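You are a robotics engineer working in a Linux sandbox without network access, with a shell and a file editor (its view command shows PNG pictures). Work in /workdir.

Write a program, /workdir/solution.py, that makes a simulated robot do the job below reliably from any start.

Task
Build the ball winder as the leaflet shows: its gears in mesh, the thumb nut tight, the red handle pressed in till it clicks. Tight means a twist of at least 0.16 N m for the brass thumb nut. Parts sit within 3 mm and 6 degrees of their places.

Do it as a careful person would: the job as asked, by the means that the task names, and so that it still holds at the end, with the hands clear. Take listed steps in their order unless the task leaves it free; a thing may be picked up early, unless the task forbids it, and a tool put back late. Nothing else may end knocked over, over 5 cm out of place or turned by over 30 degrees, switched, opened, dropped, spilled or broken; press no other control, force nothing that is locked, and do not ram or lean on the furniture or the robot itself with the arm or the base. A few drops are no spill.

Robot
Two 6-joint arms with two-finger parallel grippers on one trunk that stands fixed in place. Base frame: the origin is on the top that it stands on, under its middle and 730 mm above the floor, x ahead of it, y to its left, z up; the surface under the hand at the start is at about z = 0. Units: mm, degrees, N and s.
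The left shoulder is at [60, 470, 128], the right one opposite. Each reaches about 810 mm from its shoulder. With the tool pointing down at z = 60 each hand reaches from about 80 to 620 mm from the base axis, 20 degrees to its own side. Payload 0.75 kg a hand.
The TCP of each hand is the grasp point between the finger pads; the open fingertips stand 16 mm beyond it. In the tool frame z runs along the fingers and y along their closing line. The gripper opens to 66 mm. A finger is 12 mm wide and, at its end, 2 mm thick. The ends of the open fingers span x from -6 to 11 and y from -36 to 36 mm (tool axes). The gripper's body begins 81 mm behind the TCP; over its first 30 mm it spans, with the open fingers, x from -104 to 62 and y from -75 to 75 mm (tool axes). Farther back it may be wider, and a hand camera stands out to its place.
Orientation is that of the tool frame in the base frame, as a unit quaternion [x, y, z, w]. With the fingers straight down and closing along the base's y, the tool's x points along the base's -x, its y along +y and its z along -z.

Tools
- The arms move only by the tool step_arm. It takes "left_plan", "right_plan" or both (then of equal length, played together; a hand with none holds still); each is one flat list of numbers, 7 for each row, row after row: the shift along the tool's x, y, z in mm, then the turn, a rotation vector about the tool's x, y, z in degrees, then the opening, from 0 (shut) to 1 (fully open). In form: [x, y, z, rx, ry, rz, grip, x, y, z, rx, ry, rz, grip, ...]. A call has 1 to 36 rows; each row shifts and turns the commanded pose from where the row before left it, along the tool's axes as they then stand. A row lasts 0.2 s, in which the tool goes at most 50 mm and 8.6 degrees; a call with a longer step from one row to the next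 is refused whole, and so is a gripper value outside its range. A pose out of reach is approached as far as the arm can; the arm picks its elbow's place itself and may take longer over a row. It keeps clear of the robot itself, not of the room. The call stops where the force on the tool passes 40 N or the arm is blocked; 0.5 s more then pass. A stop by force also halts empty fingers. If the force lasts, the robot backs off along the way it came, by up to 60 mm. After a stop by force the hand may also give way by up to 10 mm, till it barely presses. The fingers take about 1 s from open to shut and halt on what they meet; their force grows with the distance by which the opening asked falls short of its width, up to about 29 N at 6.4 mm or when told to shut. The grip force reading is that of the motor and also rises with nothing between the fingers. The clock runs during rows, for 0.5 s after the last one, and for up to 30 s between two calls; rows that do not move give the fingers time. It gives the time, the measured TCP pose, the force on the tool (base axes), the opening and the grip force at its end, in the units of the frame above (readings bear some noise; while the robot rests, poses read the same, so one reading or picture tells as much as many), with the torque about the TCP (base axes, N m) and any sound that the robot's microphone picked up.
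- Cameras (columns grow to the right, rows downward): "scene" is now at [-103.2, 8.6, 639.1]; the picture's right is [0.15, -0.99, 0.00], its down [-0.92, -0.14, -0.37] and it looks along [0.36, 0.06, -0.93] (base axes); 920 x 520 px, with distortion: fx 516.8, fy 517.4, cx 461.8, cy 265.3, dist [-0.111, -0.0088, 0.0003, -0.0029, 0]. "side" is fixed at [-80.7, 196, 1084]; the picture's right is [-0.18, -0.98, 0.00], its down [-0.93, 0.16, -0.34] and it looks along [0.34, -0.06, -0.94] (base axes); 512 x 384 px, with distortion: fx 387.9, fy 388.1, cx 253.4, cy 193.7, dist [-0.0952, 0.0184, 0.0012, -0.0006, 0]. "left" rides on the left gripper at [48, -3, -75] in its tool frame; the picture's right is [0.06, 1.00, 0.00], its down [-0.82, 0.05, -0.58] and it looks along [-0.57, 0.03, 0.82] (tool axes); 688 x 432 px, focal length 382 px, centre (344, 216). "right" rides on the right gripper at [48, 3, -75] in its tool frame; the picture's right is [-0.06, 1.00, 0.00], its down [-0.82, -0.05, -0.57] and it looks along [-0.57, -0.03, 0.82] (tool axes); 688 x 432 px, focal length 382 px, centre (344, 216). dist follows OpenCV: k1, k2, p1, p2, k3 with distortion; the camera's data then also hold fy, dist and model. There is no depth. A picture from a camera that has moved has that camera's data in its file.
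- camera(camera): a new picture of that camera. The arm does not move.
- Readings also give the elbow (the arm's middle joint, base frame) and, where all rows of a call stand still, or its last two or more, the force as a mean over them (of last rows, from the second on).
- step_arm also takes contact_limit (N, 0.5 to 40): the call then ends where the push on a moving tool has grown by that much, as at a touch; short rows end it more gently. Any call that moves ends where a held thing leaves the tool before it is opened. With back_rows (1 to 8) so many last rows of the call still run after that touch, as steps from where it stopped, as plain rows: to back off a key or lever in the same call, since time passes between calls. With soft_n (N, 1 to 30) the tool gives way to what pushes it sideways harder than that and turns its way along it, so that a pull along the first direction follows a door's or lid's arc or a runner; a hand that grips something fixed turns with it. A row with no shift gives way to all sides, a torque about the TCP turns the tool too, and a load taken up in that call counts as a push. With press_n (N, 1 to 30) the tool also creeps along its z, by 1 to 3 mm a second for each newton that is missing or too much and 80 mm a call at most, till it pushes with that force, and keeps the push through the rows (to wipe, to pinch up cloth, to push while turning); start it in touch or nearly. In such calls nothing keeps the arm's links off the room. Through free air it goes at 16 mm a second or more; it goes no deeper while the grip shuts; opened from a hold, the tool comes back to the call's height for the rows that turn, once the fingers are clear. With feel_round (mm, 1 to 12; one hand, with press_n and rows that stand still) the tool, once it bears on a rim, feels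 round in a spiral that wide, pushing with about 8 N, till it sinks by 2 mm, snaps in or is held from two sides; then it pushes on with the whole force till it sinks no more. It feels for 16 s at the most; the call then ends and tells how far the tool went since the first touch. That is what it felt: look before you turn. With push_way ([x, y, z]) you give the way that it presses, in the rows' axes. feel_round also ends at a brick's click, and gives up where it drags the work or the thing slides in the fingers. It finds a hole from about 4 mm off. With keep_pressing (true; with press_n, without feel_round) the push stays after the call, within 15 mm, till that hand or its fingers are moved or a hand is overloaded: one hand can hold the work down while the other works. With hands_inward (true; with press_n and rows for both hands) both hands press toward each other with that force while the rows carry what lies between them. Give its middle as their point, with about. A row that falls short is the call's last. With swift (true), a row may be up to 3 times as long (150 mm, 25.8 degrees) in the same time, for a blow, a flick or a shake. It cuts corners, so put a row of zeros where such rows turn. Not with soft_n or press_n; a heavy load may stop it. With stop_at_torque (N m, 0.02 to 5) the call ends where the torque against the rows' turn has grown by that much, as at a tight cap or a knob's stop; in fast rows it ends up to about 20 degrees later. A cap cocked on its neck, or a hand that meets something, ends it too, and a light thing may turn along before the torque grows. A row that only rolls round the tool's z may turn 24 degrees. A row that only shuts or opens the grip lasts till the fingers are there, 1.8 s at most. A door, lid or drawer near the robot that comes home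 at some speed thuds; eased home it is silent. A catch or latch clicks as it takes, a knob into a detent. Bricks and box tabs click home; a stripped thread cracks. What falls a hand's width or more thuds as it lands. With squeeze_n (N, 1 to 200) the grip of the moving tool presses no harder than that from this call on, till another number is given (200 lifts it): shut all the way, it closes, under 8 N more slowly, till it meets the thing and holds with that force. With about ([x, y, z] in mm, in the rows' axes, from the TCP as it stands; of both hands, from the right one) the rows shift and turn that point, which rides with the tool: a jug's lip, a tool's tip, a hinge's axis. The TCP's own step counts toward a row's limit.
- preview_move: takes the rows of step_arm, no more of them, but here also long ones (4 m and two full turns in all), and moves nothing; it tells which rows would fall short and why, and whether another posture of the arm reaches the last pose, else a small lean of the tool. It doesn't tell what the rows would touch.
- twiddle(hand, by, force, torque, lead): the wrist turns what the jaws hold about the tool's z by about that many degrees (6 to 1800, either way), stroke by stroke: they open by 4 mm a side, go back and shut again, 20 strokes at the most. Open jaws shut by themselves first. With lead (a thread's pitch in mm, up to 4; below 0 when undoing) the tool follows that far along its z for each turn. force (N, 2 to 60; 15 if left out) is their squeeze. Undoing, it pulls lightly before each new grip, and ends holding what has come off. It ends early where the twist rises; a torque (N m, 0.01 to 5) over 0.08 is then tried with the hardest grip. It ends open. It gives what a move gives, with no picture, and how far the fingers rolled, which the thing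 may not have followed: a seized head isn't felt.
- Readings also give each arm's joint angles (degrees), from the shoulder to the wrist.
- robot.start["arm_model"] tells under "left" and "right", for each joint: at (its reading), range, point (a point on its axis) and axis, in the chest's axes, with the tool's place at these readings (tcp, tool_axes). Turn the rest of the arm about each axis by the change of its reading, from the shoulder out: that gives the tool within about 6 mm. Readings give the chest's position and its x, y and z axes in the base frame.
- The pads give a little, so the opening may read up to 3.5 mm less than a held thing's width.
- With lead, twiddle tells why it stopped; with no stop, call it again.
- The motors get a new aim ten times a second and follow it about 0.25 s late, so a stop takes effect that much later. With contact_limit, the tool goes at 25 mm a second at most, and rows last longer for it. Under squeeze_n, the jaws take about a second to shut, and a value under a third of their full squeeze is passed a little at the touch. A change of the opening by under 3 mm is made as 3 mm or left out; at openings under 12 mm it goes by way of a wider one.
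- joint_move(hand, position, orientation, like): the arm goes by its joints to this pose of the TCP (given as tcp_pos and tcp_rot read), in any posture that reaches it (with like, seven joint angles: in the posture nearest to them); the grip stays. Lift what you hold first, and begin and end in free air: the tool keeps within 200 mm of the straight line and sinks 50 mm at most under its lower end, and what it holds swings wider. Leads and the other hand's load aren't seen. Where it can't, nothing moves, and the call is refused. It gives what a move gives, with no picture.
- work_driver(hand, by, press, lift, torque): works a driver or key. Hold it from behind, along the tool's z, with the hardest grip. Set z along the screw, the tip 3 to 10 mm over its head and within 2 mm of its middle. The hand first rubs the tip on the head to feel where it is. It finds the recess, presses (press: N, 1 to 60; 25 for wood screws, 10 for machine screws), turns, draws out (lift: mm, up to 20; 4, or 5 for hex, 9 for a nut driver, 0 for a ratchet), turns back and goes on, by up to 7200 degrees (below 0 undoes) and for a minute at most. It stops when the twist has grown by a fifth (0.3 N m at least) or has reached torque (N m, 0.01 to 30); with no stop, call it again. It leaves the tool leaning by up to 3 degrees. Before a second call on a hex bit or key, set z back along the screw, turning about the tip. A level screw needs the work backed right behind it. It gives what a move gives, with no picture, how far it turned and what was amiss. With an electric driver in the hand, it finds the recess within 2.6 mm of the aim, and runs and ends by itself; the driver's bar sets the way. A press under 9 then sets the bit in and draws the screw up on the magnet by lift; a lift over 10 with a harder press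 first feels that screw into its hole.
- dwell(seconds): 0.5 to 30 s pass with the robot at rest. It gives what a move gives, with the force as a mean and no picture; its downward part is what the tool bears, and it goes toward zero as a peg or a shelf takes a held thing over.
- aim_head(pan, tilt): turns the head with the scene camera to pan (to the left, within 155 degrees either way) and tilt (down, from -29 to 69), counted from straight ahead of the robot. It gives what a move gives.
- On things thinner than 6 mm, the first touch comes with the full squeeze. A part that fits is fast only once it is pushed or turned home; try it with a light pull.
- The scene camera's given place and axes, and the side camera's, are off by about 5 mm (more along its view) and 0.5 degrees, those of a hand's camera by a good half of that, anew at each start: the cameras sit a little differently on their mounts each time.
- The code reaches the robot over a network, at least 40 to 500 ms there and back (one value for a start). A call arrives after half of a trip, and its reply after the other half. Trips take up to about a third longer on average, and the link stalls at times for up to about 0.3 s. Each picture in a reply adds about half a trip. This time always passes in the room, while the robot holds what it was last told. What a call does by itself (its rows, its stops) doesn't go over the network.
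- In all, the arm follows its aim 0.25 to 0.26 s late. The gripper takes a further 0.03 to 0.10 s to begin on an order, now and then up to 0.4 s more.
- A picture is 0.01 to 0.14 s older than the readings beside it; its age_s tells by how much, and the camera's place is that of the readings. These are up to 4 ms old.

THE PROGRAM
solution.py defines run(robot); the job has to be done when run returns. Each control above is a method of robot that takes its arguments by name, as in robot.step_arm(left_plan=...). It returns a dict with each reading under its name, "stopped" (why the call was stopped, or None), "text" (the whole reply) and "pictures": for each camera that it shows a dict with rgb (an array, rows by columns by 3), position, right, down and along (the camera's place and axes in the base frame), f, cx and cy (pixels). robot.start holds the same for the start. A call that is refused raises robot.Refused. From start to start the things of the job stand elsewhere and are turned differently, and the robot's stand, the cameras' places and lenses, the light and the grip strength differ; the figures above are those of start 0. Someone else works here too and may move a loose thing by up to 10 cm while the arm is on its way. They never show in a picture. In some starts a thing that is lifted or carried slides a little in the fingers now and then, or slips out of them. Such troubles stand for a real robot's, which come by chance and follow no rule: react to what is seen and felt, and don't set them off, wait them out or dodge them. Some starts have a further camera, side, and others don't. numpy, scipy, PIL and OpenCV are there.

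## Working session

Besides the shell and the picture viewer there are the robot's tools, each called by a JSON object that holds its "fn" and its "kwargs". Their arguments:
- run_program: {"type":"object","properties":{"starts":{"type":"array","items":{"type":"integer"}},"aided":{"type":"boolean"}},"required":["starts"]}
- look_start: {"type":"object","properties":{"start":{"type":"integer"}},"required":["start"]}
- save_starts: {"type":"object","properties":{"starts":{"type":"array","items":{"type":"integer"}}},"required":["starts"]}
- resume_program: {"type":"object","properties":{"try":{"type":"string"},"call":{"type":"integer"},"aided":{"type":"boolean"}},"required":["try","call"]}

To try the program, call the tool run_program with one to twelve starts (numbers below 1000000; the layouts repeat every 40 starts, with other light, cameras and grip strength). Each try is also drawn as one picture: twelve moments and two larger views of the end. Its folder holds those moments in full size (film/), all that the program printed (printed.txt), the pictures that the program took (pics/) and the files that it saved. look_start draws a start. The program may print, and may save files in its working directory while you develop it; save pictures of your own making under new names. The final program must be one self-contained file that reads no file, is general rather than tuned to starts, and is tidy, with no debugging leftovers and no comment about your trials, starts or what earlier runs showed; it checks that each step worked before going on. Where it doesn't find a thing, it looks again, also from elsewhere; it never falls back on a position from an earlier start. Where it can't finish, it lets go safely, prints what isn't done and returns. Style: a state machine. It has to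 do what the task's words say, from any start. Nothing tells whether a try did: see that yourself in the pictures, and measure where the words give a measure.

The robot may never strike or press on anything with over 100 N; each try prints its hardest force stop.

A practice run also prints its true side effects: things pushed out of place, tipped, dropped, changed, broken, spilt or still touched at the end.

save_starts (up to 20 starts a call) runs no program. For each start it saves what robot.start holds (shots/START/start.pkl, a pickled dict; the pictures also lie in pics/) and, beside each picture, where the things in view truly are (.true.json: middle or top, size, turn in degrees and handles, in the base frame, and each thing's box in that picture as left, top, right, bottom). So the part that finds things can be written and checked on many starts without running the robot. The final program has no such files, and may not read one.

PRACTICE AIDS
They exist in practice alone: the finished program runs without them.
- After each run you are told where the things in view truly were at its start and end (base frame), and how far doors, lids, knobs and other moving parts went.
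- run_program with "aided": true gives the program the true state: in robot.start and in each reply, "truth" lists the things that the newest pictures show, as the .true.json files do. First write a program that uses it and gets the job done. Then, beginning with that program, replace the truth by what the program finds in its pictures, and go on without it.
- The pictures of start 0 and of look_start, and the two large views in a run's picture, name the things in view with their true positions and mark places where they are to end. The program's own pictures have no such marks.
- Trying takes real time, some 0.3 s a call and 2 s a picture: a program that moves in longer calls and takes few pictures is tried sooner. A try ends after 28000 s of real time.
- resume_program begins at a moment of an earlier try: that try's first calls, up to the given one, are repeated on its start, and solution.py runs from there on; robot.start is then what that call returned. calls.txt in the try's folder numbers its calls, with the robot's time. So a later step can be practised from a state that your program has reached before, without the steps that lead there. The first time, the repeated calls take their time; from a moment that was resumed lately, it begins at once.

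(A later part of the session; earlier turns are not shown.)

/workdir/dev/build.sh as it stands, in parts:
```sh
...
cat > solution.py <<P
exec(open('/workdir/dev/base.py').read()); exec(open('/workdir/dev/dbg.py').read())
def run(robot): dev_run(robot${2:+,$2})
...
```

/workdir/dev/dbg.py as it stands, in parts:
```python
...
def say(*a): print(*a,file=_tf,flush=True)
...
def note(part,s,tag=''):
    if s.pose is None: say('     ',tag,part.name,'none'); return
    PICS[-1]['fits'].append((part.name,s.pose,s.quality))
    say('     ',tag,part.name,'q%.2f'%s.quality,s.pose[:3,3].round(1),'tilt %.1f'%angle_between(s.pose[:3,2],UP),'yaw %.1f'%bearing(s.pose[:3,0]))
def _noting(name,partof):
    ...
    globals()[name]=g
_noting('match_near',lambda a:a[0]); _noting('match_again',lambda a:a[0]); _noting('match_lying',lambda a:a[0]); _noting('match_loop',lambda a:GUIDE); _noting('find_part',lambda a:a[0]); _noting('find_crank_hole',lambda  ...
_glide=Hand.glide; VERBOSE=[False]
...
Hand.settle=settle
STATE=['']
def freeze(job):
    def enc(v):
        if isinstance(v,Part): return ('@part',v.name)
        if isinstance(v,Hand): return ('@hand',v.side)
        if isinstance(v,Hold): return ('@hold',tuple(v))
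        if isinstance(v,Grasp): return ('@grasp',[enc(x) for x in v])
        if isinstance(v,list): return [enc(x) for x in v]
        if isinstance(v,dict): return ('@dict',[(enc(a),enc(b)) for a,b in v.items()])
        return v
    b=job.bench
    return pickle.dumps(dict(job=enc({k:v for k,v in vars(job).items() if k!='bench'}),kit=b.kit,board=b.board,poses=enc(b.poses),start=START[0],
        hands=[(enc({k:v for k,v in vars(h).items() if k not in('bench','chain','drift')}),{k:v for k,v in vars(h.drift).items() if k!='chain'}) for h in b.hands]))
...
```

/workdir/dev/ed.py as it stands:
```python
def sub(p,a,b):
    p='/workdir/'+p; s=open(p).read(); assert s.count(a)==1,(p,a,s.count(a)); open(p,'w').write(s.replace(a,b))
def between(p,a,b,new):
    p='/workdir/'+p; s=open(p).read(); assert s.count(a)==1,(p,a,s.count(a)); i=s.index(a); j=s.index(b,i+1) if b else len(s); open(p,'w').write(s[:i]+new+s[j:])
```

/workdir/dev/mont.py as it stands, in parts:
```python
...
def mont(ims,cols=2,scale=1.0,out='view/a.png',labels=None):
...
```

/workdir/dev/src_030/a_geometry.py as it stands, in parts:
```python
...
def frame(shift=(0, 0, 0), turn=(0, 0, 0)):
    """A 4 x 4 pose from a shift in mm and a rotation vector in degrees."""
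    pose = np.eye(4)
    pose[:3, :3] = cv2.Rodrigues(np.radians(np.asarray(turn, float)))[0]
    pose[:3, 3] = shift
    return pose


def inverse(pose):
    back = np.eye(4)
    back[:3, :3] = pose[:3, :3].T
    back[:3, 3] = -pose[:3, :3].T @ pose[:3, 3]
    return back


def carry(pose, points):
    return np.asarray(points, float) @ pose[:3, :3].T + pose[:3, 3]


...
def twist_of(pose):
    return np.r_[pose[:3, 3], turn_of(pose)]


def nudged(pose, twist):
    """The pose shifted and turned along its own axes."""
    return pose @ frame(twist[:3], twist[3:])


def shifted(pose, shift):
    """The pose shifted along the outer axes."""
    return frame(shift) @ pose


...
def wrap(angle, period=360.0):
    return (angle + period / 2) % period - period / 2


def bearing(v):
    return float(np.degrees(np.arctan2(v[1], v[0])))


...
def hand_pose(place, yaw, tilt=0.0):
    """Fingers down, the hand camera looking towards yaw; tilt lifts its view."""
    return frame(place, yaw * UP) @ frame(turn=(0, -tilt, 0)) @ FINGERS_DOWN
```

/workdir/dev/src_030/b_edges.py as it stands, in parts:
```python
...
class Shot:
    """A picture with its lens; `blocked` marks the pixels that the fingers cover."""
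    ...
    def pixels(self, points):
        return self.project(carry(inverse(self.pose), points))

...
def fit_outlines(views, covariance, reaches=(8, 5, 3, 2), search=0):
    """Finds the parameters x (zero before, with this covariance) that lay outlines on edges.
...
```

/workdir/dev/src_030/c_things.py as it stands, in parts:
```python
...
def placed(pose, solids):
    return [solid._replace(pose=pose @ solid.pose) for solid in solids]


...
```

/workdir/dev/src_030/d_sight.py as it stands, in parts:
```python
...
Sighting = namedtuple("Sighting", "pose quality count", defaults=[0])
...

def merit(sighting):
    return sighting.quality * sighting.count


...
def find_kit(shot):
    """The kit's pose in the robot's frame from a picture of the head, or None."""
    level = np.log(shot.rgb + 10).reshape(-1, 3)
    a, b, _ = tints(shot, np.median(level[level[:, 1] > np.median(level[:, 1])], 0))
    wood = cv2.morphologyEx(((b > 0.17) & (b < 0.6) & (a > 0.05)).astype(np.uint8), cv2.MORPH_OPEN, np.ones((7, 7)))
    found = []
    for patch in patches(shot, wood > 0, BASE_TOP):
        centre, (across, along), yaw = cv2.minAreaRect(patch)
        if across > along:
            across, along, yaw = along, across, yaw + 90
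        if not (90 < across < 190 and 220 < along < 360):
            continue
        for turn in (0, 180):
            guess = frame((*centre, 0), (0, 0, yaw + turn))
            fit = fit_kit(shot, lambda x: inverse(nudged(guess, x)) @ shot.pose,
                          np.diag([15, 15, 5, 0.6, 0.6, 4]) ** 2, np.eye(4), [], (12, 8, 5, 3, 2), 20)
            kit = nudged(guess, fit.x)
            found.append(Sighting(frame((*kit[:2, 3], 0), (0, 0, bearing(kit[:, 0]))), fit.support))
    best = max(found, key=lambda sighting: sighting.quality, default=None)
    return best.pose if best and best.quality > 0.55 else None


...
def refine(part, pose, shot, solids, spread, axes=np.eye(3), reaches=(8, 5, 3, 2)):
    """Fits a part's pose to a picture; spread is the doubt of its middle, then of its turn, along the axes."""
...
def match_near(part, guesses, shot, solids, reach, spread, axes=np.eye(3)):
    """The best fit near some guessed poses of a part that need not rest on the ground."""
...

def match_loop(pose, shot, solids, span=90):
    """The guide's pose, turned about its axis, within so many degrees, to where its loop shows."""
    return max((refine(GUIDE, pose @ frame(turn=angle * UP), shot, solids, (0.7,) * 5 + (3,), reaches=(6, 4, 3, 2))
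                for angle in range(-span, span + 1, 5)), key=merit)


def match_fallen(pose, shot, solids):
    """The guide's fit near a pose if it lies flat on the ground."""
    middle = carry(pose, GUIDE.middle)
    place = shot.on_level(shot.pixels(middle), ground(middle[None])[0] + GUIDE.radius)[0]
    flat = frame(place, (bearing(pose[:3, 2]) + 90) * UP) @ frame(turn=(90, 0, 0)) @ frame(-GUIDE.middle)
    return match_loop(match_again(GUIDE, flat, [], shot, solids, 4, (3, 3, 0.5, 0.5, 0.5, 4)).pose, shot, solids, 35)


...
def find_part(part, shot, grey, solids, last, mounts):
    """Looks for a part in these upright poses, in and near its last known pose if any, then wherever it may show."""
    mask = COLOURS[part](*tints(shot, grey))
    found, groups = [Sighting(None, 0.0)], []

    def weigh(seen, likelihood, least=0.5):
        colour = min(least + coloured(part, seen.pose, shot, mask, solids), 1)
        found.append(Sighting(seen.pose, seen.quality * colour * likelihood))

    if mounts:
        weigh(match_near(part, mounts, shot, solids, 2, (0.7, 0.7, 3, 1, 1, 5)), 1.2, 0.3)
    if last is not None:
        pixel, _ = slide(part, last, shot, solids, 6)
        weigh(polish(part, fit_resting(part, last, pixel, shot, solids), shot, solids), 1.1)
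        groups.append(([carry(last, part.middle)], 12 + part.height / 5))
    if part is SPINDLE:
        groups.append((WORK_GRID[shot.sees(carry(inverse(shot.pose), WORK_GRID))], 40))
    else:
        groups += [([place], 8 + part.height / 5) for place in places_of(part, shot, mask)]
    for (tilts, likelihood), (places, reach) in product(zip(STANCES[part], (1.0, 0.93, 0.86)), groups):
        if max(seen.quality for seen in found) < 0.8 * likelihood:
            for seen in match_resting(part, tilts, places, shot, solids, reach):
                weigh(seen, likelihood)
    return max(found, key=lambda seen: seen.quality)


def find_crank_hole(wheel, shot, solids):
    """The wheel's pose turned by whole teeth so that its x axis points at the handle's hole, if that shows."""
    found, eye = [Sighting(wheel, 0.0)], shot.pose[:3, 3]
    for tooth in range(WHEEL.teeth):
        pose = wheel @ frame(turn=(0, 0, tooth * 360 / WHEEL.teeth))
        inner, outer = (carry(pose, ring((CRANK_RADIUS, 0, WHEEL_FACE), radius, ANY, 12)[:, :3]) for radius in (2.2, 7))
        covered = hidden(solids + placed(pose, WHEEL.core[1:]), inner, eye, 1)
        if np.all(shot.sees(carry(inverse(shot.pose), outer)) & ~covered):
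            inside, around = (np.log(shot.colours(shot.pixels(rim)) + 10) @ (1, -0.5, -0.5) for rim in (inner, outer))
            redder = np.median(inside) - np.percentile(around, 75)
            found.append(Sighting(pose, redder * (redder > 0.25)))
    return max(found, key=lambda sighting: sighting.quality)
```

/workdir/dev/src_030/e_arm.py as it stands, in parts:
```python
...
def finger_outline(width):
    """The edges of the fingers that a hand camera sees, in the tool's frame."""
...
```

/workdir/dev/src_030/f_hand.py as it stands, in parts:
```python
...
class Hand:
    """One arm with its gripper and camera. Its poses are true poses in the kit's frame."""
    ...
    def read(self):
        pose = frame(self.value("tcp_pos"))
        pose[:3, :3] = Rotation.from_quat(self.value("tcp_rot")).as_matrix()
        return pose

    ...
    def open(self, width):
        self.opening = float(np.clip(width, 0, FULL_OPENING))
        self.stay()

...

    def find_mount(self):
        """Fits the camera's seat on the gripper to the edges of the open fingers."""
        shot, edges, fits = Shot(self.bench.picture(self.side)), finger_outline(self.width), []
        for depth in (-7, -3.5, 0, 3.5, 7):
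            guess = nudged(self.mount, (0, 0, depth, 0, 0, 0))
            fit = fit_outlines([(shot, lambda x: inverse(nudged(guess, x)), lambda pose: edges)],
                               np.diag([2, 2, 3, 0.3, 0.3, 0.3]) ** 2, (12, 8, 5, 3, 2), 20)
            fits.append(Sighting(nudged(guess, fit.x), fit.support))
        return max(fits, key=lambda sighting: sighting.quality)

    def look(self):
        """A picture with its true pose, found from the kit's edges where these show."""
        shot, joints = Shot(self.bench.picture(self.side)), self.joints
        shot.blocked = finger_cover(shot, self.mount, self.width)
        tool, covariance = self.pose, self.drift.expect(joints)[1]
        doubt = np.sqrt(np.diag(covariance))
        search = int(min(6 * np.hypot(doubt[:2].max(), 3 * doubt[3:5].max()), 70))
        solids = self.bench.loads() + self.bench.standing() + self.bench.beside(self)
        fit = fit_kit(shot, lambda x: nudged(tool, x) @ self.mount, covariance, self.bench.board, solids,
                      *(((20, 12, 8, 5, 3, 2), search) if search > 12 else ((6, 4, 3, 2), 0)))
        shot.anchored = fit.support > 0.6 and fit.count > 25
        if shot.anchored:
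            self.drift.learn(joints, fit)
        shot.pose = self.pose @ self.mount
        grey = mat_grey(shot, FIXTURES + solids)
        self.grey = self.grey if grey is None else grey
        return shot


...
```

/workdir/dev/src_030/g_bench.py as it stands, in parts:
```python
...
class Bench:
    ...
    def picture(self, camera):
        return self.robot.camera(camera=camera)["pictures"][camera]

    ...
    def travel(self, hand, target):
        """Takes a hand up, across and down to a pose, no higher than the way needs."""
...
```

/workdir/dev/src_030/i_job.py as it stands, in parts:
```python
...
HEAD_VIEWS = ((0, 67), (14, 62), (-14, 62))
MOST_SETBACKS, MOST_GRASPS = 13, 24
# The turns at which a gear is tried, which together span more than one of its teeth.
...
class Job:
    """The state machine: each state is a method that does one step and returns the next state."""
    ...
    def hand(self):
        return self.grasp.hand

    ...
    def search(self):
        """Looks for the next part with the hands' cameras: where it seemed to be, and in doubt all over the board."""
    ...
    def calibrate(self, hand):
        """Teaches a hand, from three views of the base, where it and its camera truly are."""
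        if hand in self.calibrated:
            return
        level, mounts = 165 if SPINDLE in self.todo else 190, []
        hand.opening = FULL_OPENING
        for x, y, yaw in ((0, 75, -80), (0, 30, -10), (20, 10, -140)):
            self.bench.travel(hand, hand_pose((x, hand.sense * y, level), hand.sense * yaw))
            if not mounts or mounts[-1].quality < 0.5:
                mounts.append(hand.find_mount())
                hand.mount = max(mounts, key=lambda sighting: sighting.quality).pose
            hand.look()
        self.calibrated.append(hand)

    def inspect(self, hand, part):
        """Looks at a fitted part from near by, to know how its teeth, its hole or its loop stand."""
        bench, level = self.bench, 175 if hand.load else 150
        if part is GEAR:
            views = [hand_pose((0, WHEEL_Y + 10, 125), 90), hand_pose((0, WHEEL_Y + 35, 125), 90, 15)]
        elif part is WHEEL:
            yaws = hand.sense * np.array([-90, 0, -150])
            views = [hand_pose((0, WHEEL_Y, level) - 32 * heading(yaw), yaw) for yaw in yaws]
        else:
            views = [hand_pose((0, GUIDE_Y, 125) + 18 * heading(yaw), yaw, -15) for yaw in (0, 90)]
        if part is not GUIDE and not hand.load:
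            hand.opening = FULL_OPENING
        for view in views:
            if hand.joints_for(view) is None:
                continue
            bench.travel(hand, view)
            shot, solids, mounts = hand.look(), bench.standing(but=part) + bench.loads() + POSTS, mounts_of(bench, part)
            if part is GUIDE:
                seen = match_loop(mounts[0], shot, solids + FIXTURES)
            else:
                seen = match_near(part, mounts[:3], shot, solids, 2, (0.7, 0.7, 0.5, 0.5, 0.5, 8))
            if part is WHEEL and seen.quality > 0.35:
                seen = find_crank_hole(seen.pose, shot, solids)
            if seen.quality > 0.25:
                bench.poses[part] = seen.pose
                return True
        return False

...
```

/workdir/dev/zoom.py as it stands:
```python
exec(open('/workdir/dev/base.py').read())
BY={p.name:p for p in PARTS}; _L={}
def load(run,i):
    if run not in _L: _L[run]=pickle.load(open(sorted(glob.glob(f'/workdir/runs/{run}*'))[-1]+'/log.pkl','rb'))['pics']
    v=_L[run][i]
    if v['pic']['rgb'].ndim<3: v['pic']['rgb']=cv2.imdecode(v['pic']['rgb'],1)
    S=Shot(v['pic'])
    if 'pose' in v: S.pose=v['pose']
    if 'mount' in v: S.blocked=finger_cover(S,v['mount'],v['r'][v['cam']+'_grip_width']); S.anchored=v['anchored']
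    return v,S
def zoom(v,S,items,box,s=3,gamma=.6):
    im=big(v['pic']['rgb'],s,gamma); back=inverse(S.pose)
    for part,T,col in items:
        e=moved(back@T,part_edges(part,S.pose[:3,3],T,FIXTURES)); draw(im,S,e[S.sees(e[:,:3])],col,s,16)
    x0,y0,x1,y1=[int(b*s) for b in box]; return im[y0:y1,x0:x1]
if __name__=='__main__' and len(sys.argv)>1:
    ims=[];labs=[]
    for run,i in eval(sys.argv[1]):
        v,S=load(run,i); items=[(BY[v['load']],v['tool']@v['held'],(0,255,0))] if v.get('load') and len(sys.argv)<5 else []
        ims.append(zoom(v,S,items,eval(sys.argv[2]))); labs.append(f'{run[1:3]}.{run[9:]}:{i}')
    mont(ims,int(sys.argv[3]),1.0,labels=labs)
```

```bash
cd /workdir; cat > /tmp/e3.py <<'E'
exec(open('/workdir/dev/ed.py').read())
between('src/f_hand.py','    def find_mount(self):','    def look(self):','''    def find_mount(self):
        """Fits the camera's seat on the gripper to the edges of the fingers, half open and open."""
        pairs, found = [], []
        for opening in (30, FULL_OPENING):
            self.open(opening)
            pairs.append((Shot(self.bench.picture(self.side)), finger_outline(self.width)))
        for shift in product((-5, 0, 5), (-5, 0, 5), range(-15, 16, 6)):
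            guess = self.mount @ frame(shift)
            views = [(shot, lambda x: inverse(nudged(guess, x)), lambda _, edges=edges: edges) for shot, edges in pairs]
            fit = fit_outlines(views, np.diag([2, 2, 3, 0.3, 0.3, 0.3]) ** 2, (12, 8, 5, 3, 2), 20)
            found.append(Sighting(nudged(guess, fit.x), fit.support))
        return best_of(found)

''')
between('src/i_job.py','        level, mounts = 165 if','        self.calibrated.append(hand)','''        level, mounts = 165 if SPINDLE in self.todo else 190, []
        views = [hand_pose((x, hand.sense * y, level), hand.sense * yaw) for x, y, yaw in BASE_VIEWS]
        for view in views:
            if not mounts or mounts[-1].quality < 0.68:
                self.bench.travel(hand, view)
                mounts.append(hand.find_mount())
        hand.mount = best_of(mounts).pose
        for view in views:
            self.bench.travel(hand, view)
            hand.look()
''')
sub('src/i_job.py','MOST_SETBACKS, MOST','BASE_VIEWS = ((0, 75, -80), (0, 30, -10), (20, 10, -140))\nMOST_SETBACKS, MOST')
sub('src/d_sight.py','''def merit(sighting):''','''def best_of(sightings):
    return max(sightings, key=lambda sighting: sighting.quality, default=Sighting(None, 0.0))


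def merit(sighting):''')
sub('src/d_sight.py','''    best = max(found, key=lambda sighting: sighting.quality, default=None)
    return best.pose if best and best.quality > 0.55 else None''','''    best = best_of(found)
    return best.pose if best.quality > 0.55 else None''')
sub('src/d_sight.py','    found, groups = [Sighting(None, 0.0)], []','    found, groups = [], []')
sub('src/d_sight.py','if max(seen.quality for seen in found) < 0.8','if best_of(found).quality < 0.8')
sub('src/d_sight.py','    return max(found, key=lambda seen: seen.quality)','    return best_of(found)')
sub('src/d_sight.py','    return max(found, key=lambda sighting: sighting.quality)','    return best_of(found)')
E
python3 /tmp/e3.py; cat > dev/an_loop2.py <<'E'
import sys; a=sys.argv; sys.argv=a[:1]
exec(open('/workdir/dev/zoom.py').read())
ims=[]
for run,i in eval(a[1]):
    v,S=load(run,i); solids=[s for n,T in v['poses'].items() if n!='yarn guide' for s in placed(T,BY[n].solids)]+POSTS+FIXTURES
    pose=frame(SEATS[GUIDE].place)
    fits=[refine(GUIDE,pose@frame(turn=an*UP),S,solids,(0.7,)*5+(3,),reaches=(6,4,3,2)) for an in range(-20,21,5)]
    print(run,i,' '.join('%.1f:%.2f/%d'%(bearing(f.pose[:3,0]),f.quality,f.count) for f in fits))
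    best=match_loop(pose,S,solids); c=S.pixels(carry(pose,(0,0,85)))
    ims.append(zoom(v,S,[(GUIDE,best.pose,(0,255,0))],(c[0]-70,max(c[1]-80,0),c[0]+70,max(c[1]-80,0)+160),4))
mont(ims,4,1.0)
E
python3 dev/an_loop2.py "[('031_start136',94),('031_start136',98)]"
```

```text
031_start136 94 -18.9:0.31/61 -15.0:0.38/90 -7.6:0.36/70 -7.4:0.43/101 -3.7:0.43/100 10.6:0.54/127 14.3:0.73/172 14.3:0.74/173 14.4:0.73/173
031_start136 98 -19.7:0.28/55 -19.3:0.37/88 -1.5:0.45/107 -1.3:0.44/104 -1.2:0.44/104 -1.1:0.44/105 11.7:0.33/77 18.8:0.42/82 19.0:0.42/81
```

View /workdir/view/a.png

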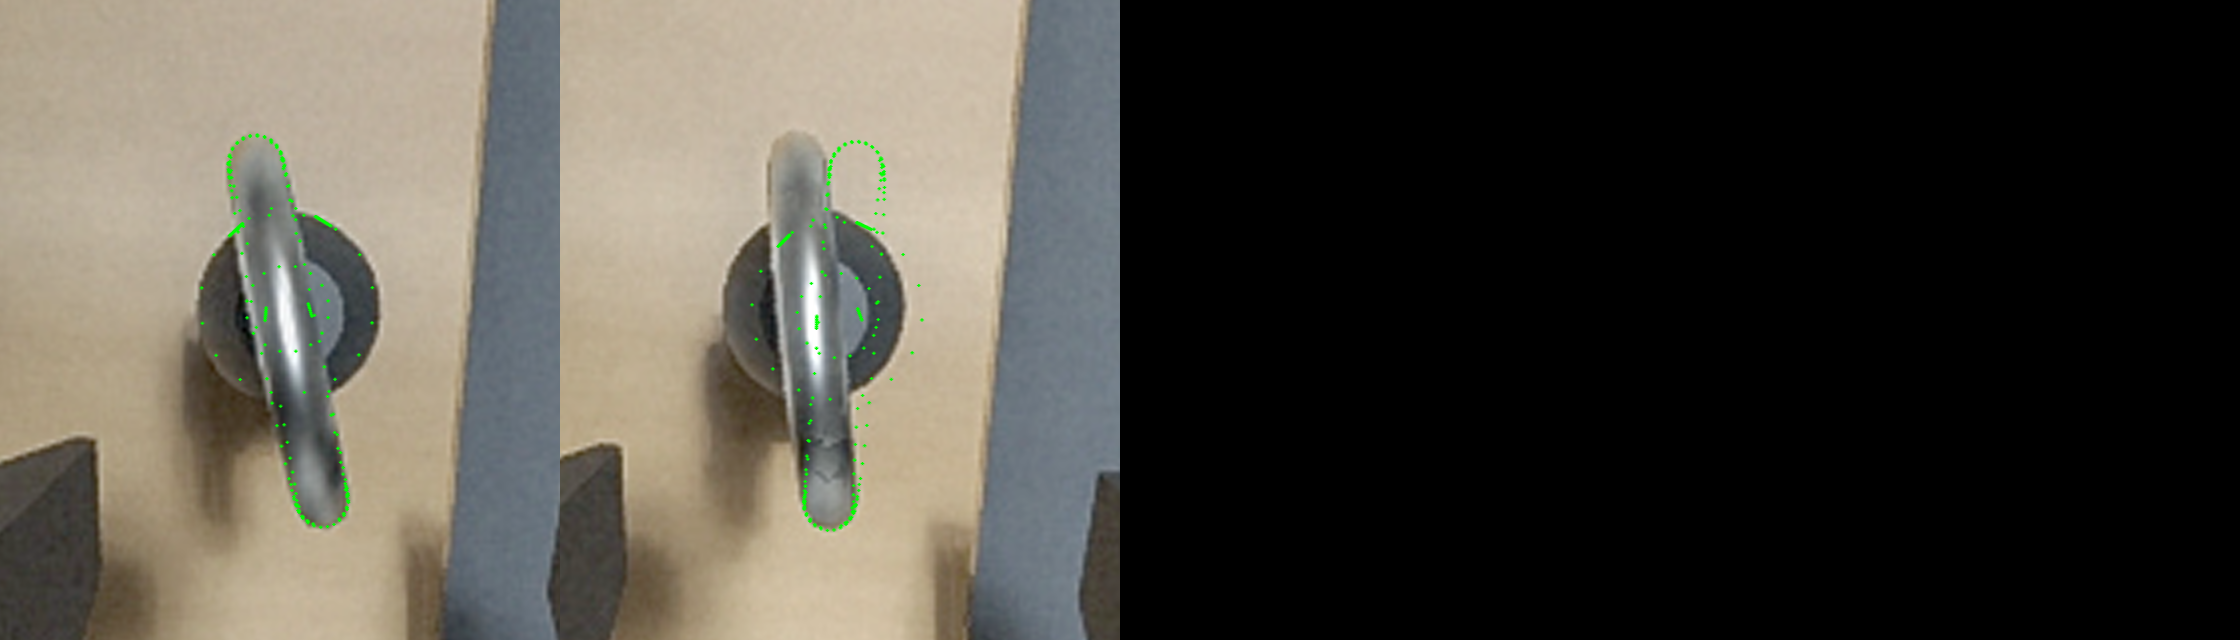

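```bash
cd /workdir; cat > dev/an_loop3.py <<'E'
import sys,re; a=sys.argv; sys.argv=a[:1]
exec(open('/workdir/dev/zoom.py').read())
rng=np.random.default_rng(0)
for pre in a[1:]:
  for run in sorted(glob.glob(f'/workdir/runs/{pre}*')):
    L=open(run+'/trace.txt').read().split('\n'); name=run.split('/')[-1]
    idx=[int(re.search(r'pic (\d+)',L[k-1]).group(1)) for k,l in enumerate(L) if 'match_loo' in l and 'pic ' in L[k-1]]
    if not idx: continue
    _L.clear(); _L[name]=pickle.load(open(run+'/log.pkl','rb'))['pics']
    for i in idx:
        v,S=load(name,i); solids=[s for n,T in v['poses'].items() if n!='yarn guide' for s in placed(T,BY[n].solids)]+POSTS+FIXTURES
        pose=frame(SEATS[GUIDE].place); old=match_loop(pose,S,solids); out=f'{name[-9:]} {i} old {old.quality:.2f} {bearing(old.pose[:3,0]):.1f}'
        for off in ((0,0,0),(*rng.uniform(-3,3,2),0)):
            b=match_near(GUIDE.body,[shifted(pose,off)],S,solids,5,(1,1,0.7,0.5,0.5,0.1))
            f=match_loop(b.pose,S,solids); out+=f' | b{b.quality:.2f} {f.quality:.2f} {bearing(f.pose[:3,0]):.1f}'
        print(out,flush=True)
E
python3 dev/an_loop3.py 028 031 > /tmp/l0 & python3 dev/an_loop3.py 029 > /tmp/l1; wait; cat /tmp/l0 /tmp/l1
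```

```text
_start104 70 old 0.70 -6.6 | b0.33 0.70 -6.6 | b0.32 0.70 -6.6
_start104 74 old 0.71 -0.6 | b0.26 0.71 -0.6 | b0.39 0.72 -0.6
_start106 71 old 0.74 -0.0 | b0.73 0.54 0.8 | b0.49 0.69 0.1
_start108 70 old 0.68 -0.5 | b0.25 0.69 -0.4 | b0.35 0.69 -0.4
_start109 78 old 0.77 0.8 | b0.76 0.78 1.1 | b0.75 0.77 0.8
_start110 69 old 0.68 7.1 | b0.45 0.68 7.4 | b0.48 0.44 -12.5
_start110 73 old 0.73 -1.6 | b0.36 0.73 -1.6 | b0.37 0.73 -1.5
_start111 68 old 0.70 -6.2 | b0.56 0.73 -6.3 | b0.57 0.71 -6.2
_start111 72 old 0.67 -0.4 | b0.59 0.54 1.0 | b0.53 0.67 -0.1
_start113 69 old 0.74 -0.4 | b0.40 0.67 -0.4 | b0.29 0.63 0.9
_start114 70 old 0.74 0.3 | b0.76 0.73 0.3 | b0.75 0.73 0.3
_start115 68 old 0.72 -3.6 | b0.67 0.43 -27.6 | b0.20 0.48 -2.9
_start115 72 old 0.68 -1.1 | b0.68 0.47 -1.1 | b0.48 0.68 -1.0
_start116 69 old 0.68 61.3 | b0.18 0.51 72.4 | b0.10 0.49 65.9
_start116 73 old 0.72 -0.0 | b0.31 0.68 0.0 | b0.26 0.69 -0.0
_start118 77 old 0.74 0.7 | b0.68 0.74 0.8 | b0.68 0.74 0.7
_start119 69 old 0.71 -0.0 | b0.56 0.53 0.6 | b0.58 0.52 1.6
_start132 75 old 0.63 -0.5 | b0.79 0.64 -0.5 | b0.59 0.55 -15.9
_start133 89 old 0.73 -0.2 | b0.69 0.74 -0.2 | b0.71 0.74 -0.2
_start134 86 old 0.77 -1.0 | b0.72 0.54 0.0 | b0.72 0.56 -0.3
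_start136 94 old 0.74 14.3 | b0.24 0.74 14.3 | b0.69 0.74 14.4
_start136 98 old 0.45 -1.5 | b0.69 0.76 8.9 | b0.68 0.76 8.6
_start139 100 old 0.66 -0.1 | b0.31 0.68 -0.1 | b0.43 0.68 0.1
_start120 72 old 0.80 -2.3 | b0.73 0.80 -2.4 | b0.73 0.80 -2.4
_start121 74 old 0.81 1.3 | b0.42 0.81 1.2 | b0.70 0.81 1.2
_start122 81 old 0.63 1.2 | b0.40 0.41 21.2 | b0.41 0.41 22.2
_start123 79 old 0.69 0.3 | b0.59 0.61 0.5 | b0.60 0.62 0.5
_start124 73 old 0.71 0.5 | b0.21 0.71 0.5 | b0.25 0.71 0.5
_start125 71 old 0.75 0.5 | b0.71 0.74 0.5 | b0.71 0.74 0.5
_start126 78 old 0.61 0.7 | b0.49 0.44 -11.0 | b0.48 0.47 -39.6
_start127 77 old 0.76 1.1 | b0.42 0.74 1.1 | b0.50 0.45 -38.7
_start128 75 old 0.69 0.3 | b0.31 0.72 0.3 | b0.19 0.71 0.3
_start129 90 old 0.74 -0.1 | b0.52 0.66 -0.1 | b0.65 0.53 1.5
_start130 80 old 0.73 -1.0 | b0.72 0.73 -1.0 | b0.72 0.73 -1.1
_start131 75 old 0.71 1.1 | b0.61 0.50 1.0 | b0.13 0.41 -35.0
```

```bash
cd /workdir; python3 - <<'E'
s=open('dev/an_loop3.py').read()
i=s.index("        for off in"); j=s.index("        print(out")
s=s[:i]+'''        off=(*rng.uniform(-2.5,2.5,2),0); t=time.time()
        f=max((match_loop(shifted(pose,np.add(off,(x,y,0))),S,solids) for x,y in product((-1.5,0,1.5),repeat=2)),key=merit)
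        out+=f' | {np.round(off,1)[:2]} {f.quality:.2f} d={wrap(bearing(f.pose[:3,0])-bearing(old.pose[:3,0]),180):.1f} {time.time()-t:.0f}s'
'''+s[j:]
open('dev/an_loop3.py','w').write(s)
E
python3 dev/an_loop3.py 028 031 > /tmp/l0 & python3 dev/an_loop3.py 029 > /tmp/l1; wait; cat /tmp/l0 /tmp/l1 | cut -d'|' -f2 | paste - - -
```

```text
 [ 0.7 -1.2] 0.68 d=0.0 7s	 [-2.3 -2.4] 0.70 d=0.0 9s	 [1.6 2.1] 0.75 d=0.0 8s
 [0.5 1.1] 0.72 d=0.0 7s	 [0.2 2.2] 0.78 d=-0.0 7s	 [ 1.6 -2.5] 0.59 d=-21.4 9s
 [ 1.8 -2.3] 0.73 d=0.1 7s	 [ 1.1 -1.6] 0.71 d=-0.0 7s	 [1.8 0.2] 0.69 d=-0.2 8s
 [-1.  -0.4] 0.74 d=0.1 7s	 [-2.4 -1.9] 0.73 d=0.0 8s	 [0.9 0.7] 0.72 d=-0.0 7s
 [ 0.6 -0.6] 0.68 d=0.4 7s	 [2.5 2.4] 0.52 d=0.8 7s	 [0.9 0.8] 0.72 d=-0.0 7s
 [ 0.9 -0.6] 0.76 d=0.1 7s	 [-1.8  1.1] 0.70 d=-0.0 7s	 [ 0.1 -0.9] 0.67 d=0.7 7s
 [-0.1  1.9] 0.74 d=0.0 6s	 [ 2.2 -0.7] 0.78 d=-0.0 7s	 [ 0.4 -0.9] 0.74 d=0.0 7s
 [ 0.5 -0.8] 0.76 d=10.4 7s	 [-0.5  2. ] 0.68 d=0.1 7s	 [ 0.7 -1.2] 0.80 d=-0.1 9s
 [-2.3 -2.4] 0.68 d=-5.7 8s	 [1.6 2.1] 0.64 d=-0.1 7s	 [0.5 1.1] 0.70 d=0.1 8s
 [0.2 2.2] 0.71 d=0.0 8s	 [ 1.6 -2.5] 0.64 d=-6.5 7s	 [ 1.8 -2.3] 0.57 d=-8.8 8s
 [ 1.1 -1.6] 0.79 d=-0.1 7s	 [1.8 0.2] 0.70 d=0.3 7s	 [-1.  -0.4] 0.76 d=-0.1 7s
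 [-2.4 -1.9] 0.73 d=0.0 7s	 [0.9 0.7] 0.74 d=-0.2 7s	
```

```bash
cd /workdir; cat > /tmp/e4.py <<'E'
exec(open('/workdir/dev/ed.py').read())
between('src/d_sight.py','def match_loop(','def match_fallen(','''def match_loop(pose, shot, solids, span, sides=(0,)):
    """The guide's pose where its loop shows: turned about its axis by up to span, and shifted to one of these sides."""
    guesses = [pose @ frame(turn=angle * UP) @ frame((0, y, 0)) for angle in range(-span, span + 1, 5) for y in sides]
    return max((refine(GUIDE, guess, shot, solids, (0.7,) * 5 + (3,), reaches=(6, 4, 3, 2)) for guess in guesses),
               key=merit)


''')
sub('src/i_job.py','seen = match_loop(mounts[0], shot, solids + FIXTURES)','seen = match_loop(mounts[0], shot, solids + FIXTURES, 90, np.linspace(-3, 3, 7))')
s=open('/workdir/dev/an_loop3.py').read()
s=s.replace('old=match_loop(pose,S,solids)','old=match_loop(pose,S,solids,90)').replace("f=max((match_loop(shifted(pose,np.add(off,(x,y,0))),S,solids) for x,y in product((-1.5,0,1.5),repeat=2)),key=merit)","f=match_loop(shifted(pose,off),S,solids,90,np.linspace(-3,3,7))")
open('/workdir/dev/an_loop3.py','w').write(s)
E
python3 /tmp/e4.py; python3 dev/an_loop3.py 028 031 > /tmp/l0 & python3 dev/an_loop3.py 029 > /tmp/l1; wait; cat /tmp/l0 /tmp/l1 | cut -d'|' -f2 | paste - - -
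```

```text
 [ 0.7 -1.2] 0.68 d=-0.1 5s	 [-2.3 -2.4] 0.54 d=-14.0 5s	 [1.6 2.1] 0.75 d=-0.1 5s
 [0.5 1.1] 0.73 d=-0.1 6s	 [0.2 2.2] 0.77 d=0.0 6s	 [ 1.6 -2.5] 0.71 d=-1.3 5s
 [ 1.8 -2.3] 0.73 d=0.1 6s	 [ 1.1 -1.6] 0.70 d=-0.0 6s	 [1.8 0.2] 0.69 d=-0.2 6s
 [-1.  -0.4] 0.74 d=0.1 5s	 [-2.4 -1.9] 0.72 d=-0.1 6s	 [0.9 0.7] 0.73 d=-0.0 6s
 [ 0.6 -0.6] 0.68 d=0.1 5s	 [2.5 2.4] 0.45 d=33.0 5s	 [0.9 0.8] 0.73 d=-0.0 5s
 [ 0.9 -0.6] 0.74 d=0.1 5s	 [-1.8  1.1] 0.66 d=-9.7 6s	 [ 0.1 -0.9] 0.66 d=-0.3 6s
 [-0.1  1.9] 0.74 d=0.1 5s	 [ 2.2 -0.7] 0.56 d=-10.3 6s	 [ 0.4 -0.9] 0.74 d=-0.0 6s
 [ 0.5 -0.8] 0.77 d=10.3 5s	 [-0.5  2. ] 0.68 d=-0.0 5s	 [ 0.7 -1.2] 0.80 d=-0.1 5s
 [-2.3 -2.4] 0.49 d=-18.7 5s	 [1.6 2.1] 0.66 d=-0.1 5s	 [0.5 1.1] 0.69 d=0.1 6s
 [0.2 2.2] 0.70 d=0.1 5s	 [ 1.6 -2.5] 0.73 d=-0.1 6s	 [ 1.8 -2.3] 0.56 d=-15.0 6s
 [ 1.1 -1.6] 0.78 d=-0.1 6s	 [1.8 0.2] 0.70 d=0.0 5s	 [-1.  -0.4] 0.68 d=-9.0 5s
 [-2.4 -1.9] 0.43 d=-16.9 5s	 [0.9 0.7] 0.74 d=-0.1 5s	
```

```bash
cd /workdir; cat > /tmp/e4.py <<'E'
exec(open('/workdir/dev/ed.py').read())
between('src/d_sight.py','def match_loop(','def match_fallen(','''def match_loop(pose, shot, solids, span):
    """The guide's pose, turned about its axis, within so many degrees, to where its loop shows."""
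    return max((refine(GUIDE, pose @ frame(turn=angle * UP), shot, solids, (0.7,) * 5 + (3,), reaches=(6, 4, 3, 2))
                for angle in range(-span, span + 1, 5)), key=merit)


''')
sub('src/i_job.py','''                seen = match_loop(mounts[0], shot, solids + FIXTURES, 90, np.linspace(-3, 3, 7))
''','''                guesses = [shifted(mounts[0], (x, y, 0)) for x, y in product((-1.5, 0, 1.5), repeat=2)]
                seen = max((match_loop(guess, shot, solids + FIXTURES, 90) for guess in guesses), key=merit)
''')
sub('dev/dbg.py',"_noting('match_loop',lambda a:GUIDE); ","")
s=open('/workdir/dev/dbg.py').read()
s=s.replace("STATE=['']\n","""STATE=['']
_insp=Job.inspect
def insp(self,hand,part):
    r=_insp(self,hand,part)
    if part is GUIDE and r: note(GUIDE,Sighting(self.bench.poses[GUIDE],1),'loop')
    return r
Job.inspect=insp
_fm=Hand.find_mount
def fm(self):
    r=_fm(self); say('   mount',self.side,'q%.2f'%r.quality,twist_of(inverse(self.mount)@r.pose).round(1)); return r
Hand.find_mount=fm
""")
open('/workdir/dev/dbg.py','w').write(s)
E
python3 /tmp/e4.py; dev/tr.sh 031_start134 "^== choose.*thumb" 150 | grep -v "roll\|settle\|glide" | head -48; python3 dev/show.py 031_start134 "[39,40,41,42,43,44]" 3 0.9
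```

```text
== choose [134] t=255.4 real=359 thumb nut right
== approach [134] t=255.4 real=360 thumb nut right
 [138] pic 39 r d=1.8/0.6 at [169. -169.2 75.8] w 47.2
 match_lyi thumb nut q0.41 [170.4 -170.3 -0. ] tilt 0.0 yaw -0.0
 find_part thumb nut q0.82 [169. -168.1 6.5] tilt 20.6 yaw 48.1
 [140] pic 40 r d=0.3/0.2 at [175.5 -174.8 49.6] w 47.2
 match_lyi thumb nut q0.48 [168.4 -167.9 4.7] tilt 22.6 yaw 48.3
 find_part thumb nut q0.73 [168.2 -166.5 3.3] tilt 23.7 yaw 90.3
== take [140] t=271.9 real=380 thumb nut right
 [150] pic 41 r LOOSE d=0.0/0.0 at [161.5 -176. 43.4] w 27.0
 thumb nut q0.03 [158.8 -172. 23.9] tilt 24.2 yaw 90.1
 SETBACK the thumb nut does not show in the fingers
== recover [150] t=287.7 real=403 thumb nut right
 [151] pic 42 overview True [-0.4 0.3 -0. ]
 [152] pic 43 r d=0.3/0.0 at [161.3 -176.2 43.6] w 27.0
 thumb nut q0.11 [158.4 -172.4 24. ] tilt 24.4 yaw 89.7
 SETBACK the thumb nut does not show in the fingers
== recover [152] t=287.7 real=405 thumb nut right
 [153] pic 44 overview True [-0.4 0.3 -0. ]
 [154] pic 45 r d=0.0/0.0 at [161.2 -176.2 43.6] w 27.0
 thumb nut q0.06 [158.5 -172.2 24.4] tilt 24.3 yaw 90.0
 SETBACK the thumb nut does not show in the fingers
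== recover [154] t=287.7 real=407 thumb nut right
 [155] pic 46 overview True [-0.4 0.3 -0. ]
== set_down [155] t=287.7 real=409 thumb nut right
== survey [162] t=310.7 real=439 thumb nut right
 [165] pic 47 overview True [-0.4 0.3 -0. ]
 find_part thumb nut q0.89 [107.7 -15.6 8.9] tilt 0.0 yaw 0.0
 find_part handle q0.93 [169. -87.9 11.3] tilt 85.2 yaw -74.6
 find_part yarn guide q0.95 [105.7 244.8 10.7] tilt 0.6 yaw -1.5
== search [165] t=316.6 real=444 thumb nut right
 [168] pic 48 l d=0.6/0.1 at [69.6 -17.5 125.6] w 65.9
 find_part thumb nut q1.01 [107.3 -15.6 9.4] tilt 0.1 yaw -0.0
== choose [168] t=322.8 real=449 thumb nut right
== approach [170] t=328.9 real=454 thumb nut right
 [173] pic 49 r d=0.6/0.1 at [105.7 -14.5 84.5] w 45.4
 match_lyi thumb nut q0.72 [107.1 -15.6 9.3] tilt 0.1 yaw -0.0
 [175] pic 50 r d=0.3/0.0 at [106.5 -15.6 50.1] w 45.4
 match_lyi thumb nut q0.70 [107.2 -15.8 9.4] tilt 0.1 yaw -0.0
== take [175] t=337.0 real=462 thumb nut right
 [180] pic 51 r d=0.1/0.0 at [107.9 -18.1 56.9] w 25.4
 thumb nut q0.80 [108.3 -16.9 39.8] tilt 0.8 yaw 0.1
== route [180] t=342.9 real=469 thumb nut right
== align [180] t=342.9 real=469 thumb nut right
 [183] pic 52 r d=0.1/0.0 at [-1.3 -74.7 120.8] w 25.4
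 thumb nut q0.65 [-0.4 -74.1 103.7] tilt 0.3 yaw -40.0
 [185] pic 53 r d=0.1/0.0 at [-1.5 -75.6 111.7] w 25.4
 thumb nut q0.68 [-0.7 -75. 94.6] tilt 0.0 yaw -40.0
```

View /workdir/view/a.png

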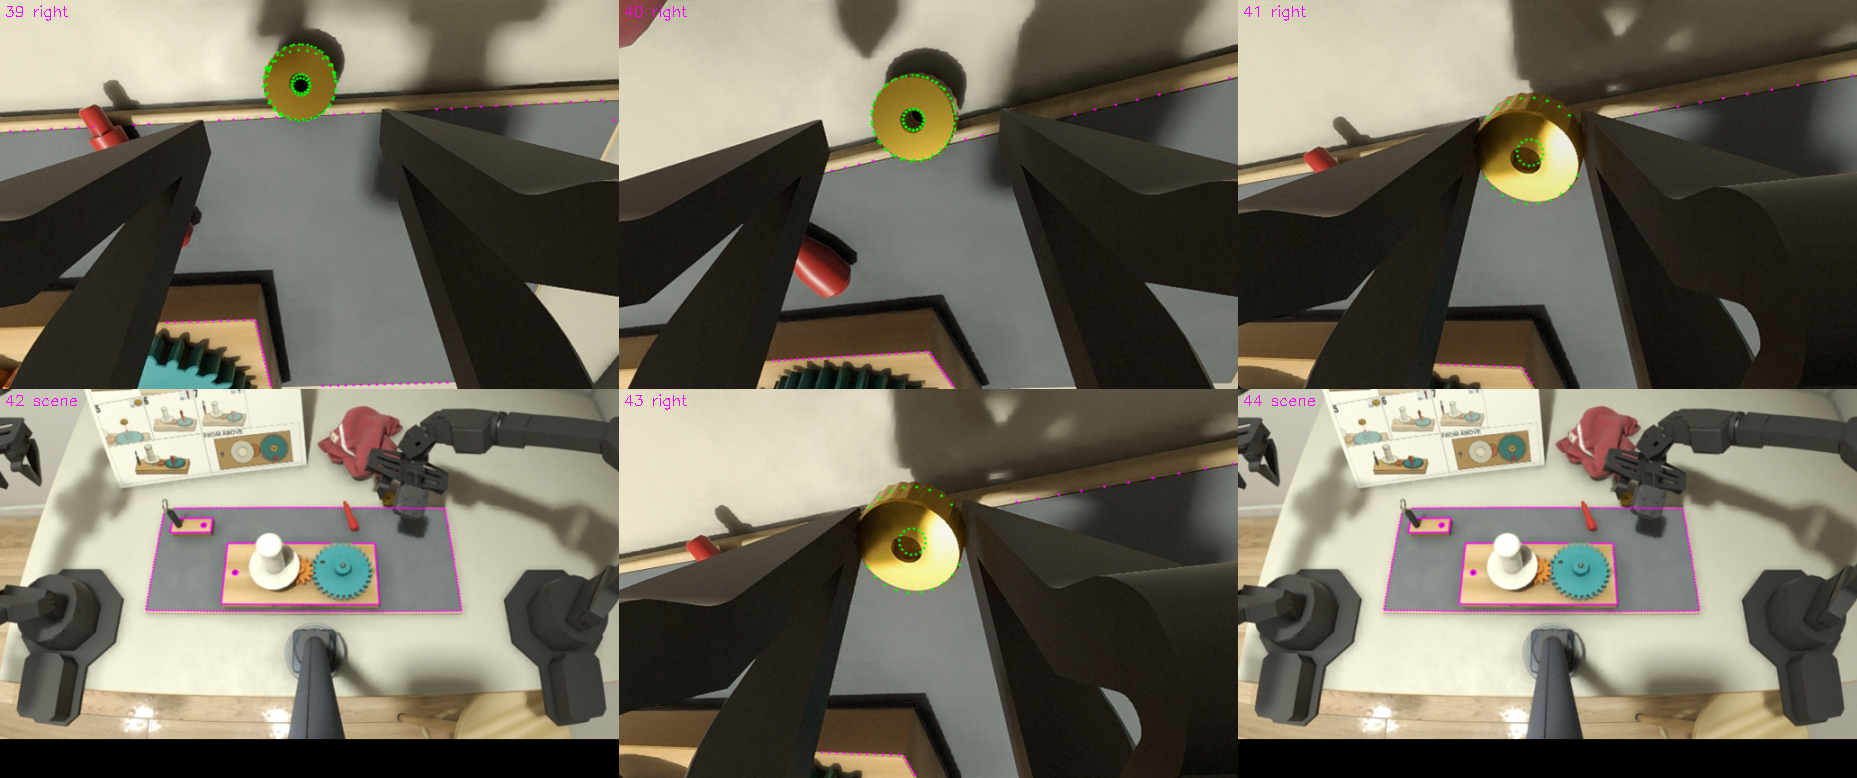

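```bash
cd /workdir && ls && cat dev/build.sh && cat solution.py | head -30 && wc src/*
```

```text
__pycache__
dev
pics
runs
shots
solution.py
src
start0
view
#!/bin/bash
# build.sh final | dev
cd /workdir
if [ "$1" = final ]; then
python3 - <<'P'
import glob
parts=[open(f).read().strip('\n') for f in sorted(glob.glob('/workdir/src/*.py'))]
s='\n\n\n'.join(parts)+'\n'
s=s.replace("    def run(self, state=None):\n        state = state or self.find_winder\n","    def run(self):\n        state = self.find_winder\n")
open('/workdir/solution.py','w').write(s)
P
else
cat > solution.py <<P
exec(open('/workdir/dev/base.py').read()); exec(open('/workdir/dev/dbg.py').read())
def run(robot): dev_run(robot${2:+,$2})
P
fi
python3 -m py_compile solution.py && wc solution.py
exec(open('/workdir/dev/base.py').read()); exec(open('/workdir/dev/dbg.py').read())
def run(robot): dev_run(robot)
    18     94    594 src/0_head.py
    78    248   2056 src/a_geometry.py
   217   1446  10909 src/b_edges.py
   181   1301   9882 src/c_things.py
   315   2104  15694 src/d_sight.py
   104    767   5663 src/e_arm.py
   266   1412  12547 src/f_hand.py
   104    535   4817 src/g_bench.py
   258   1854  13141 src/h_plans.py
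   555   2917  25815 src/i_job.py
  2096  12678 101118 total
```

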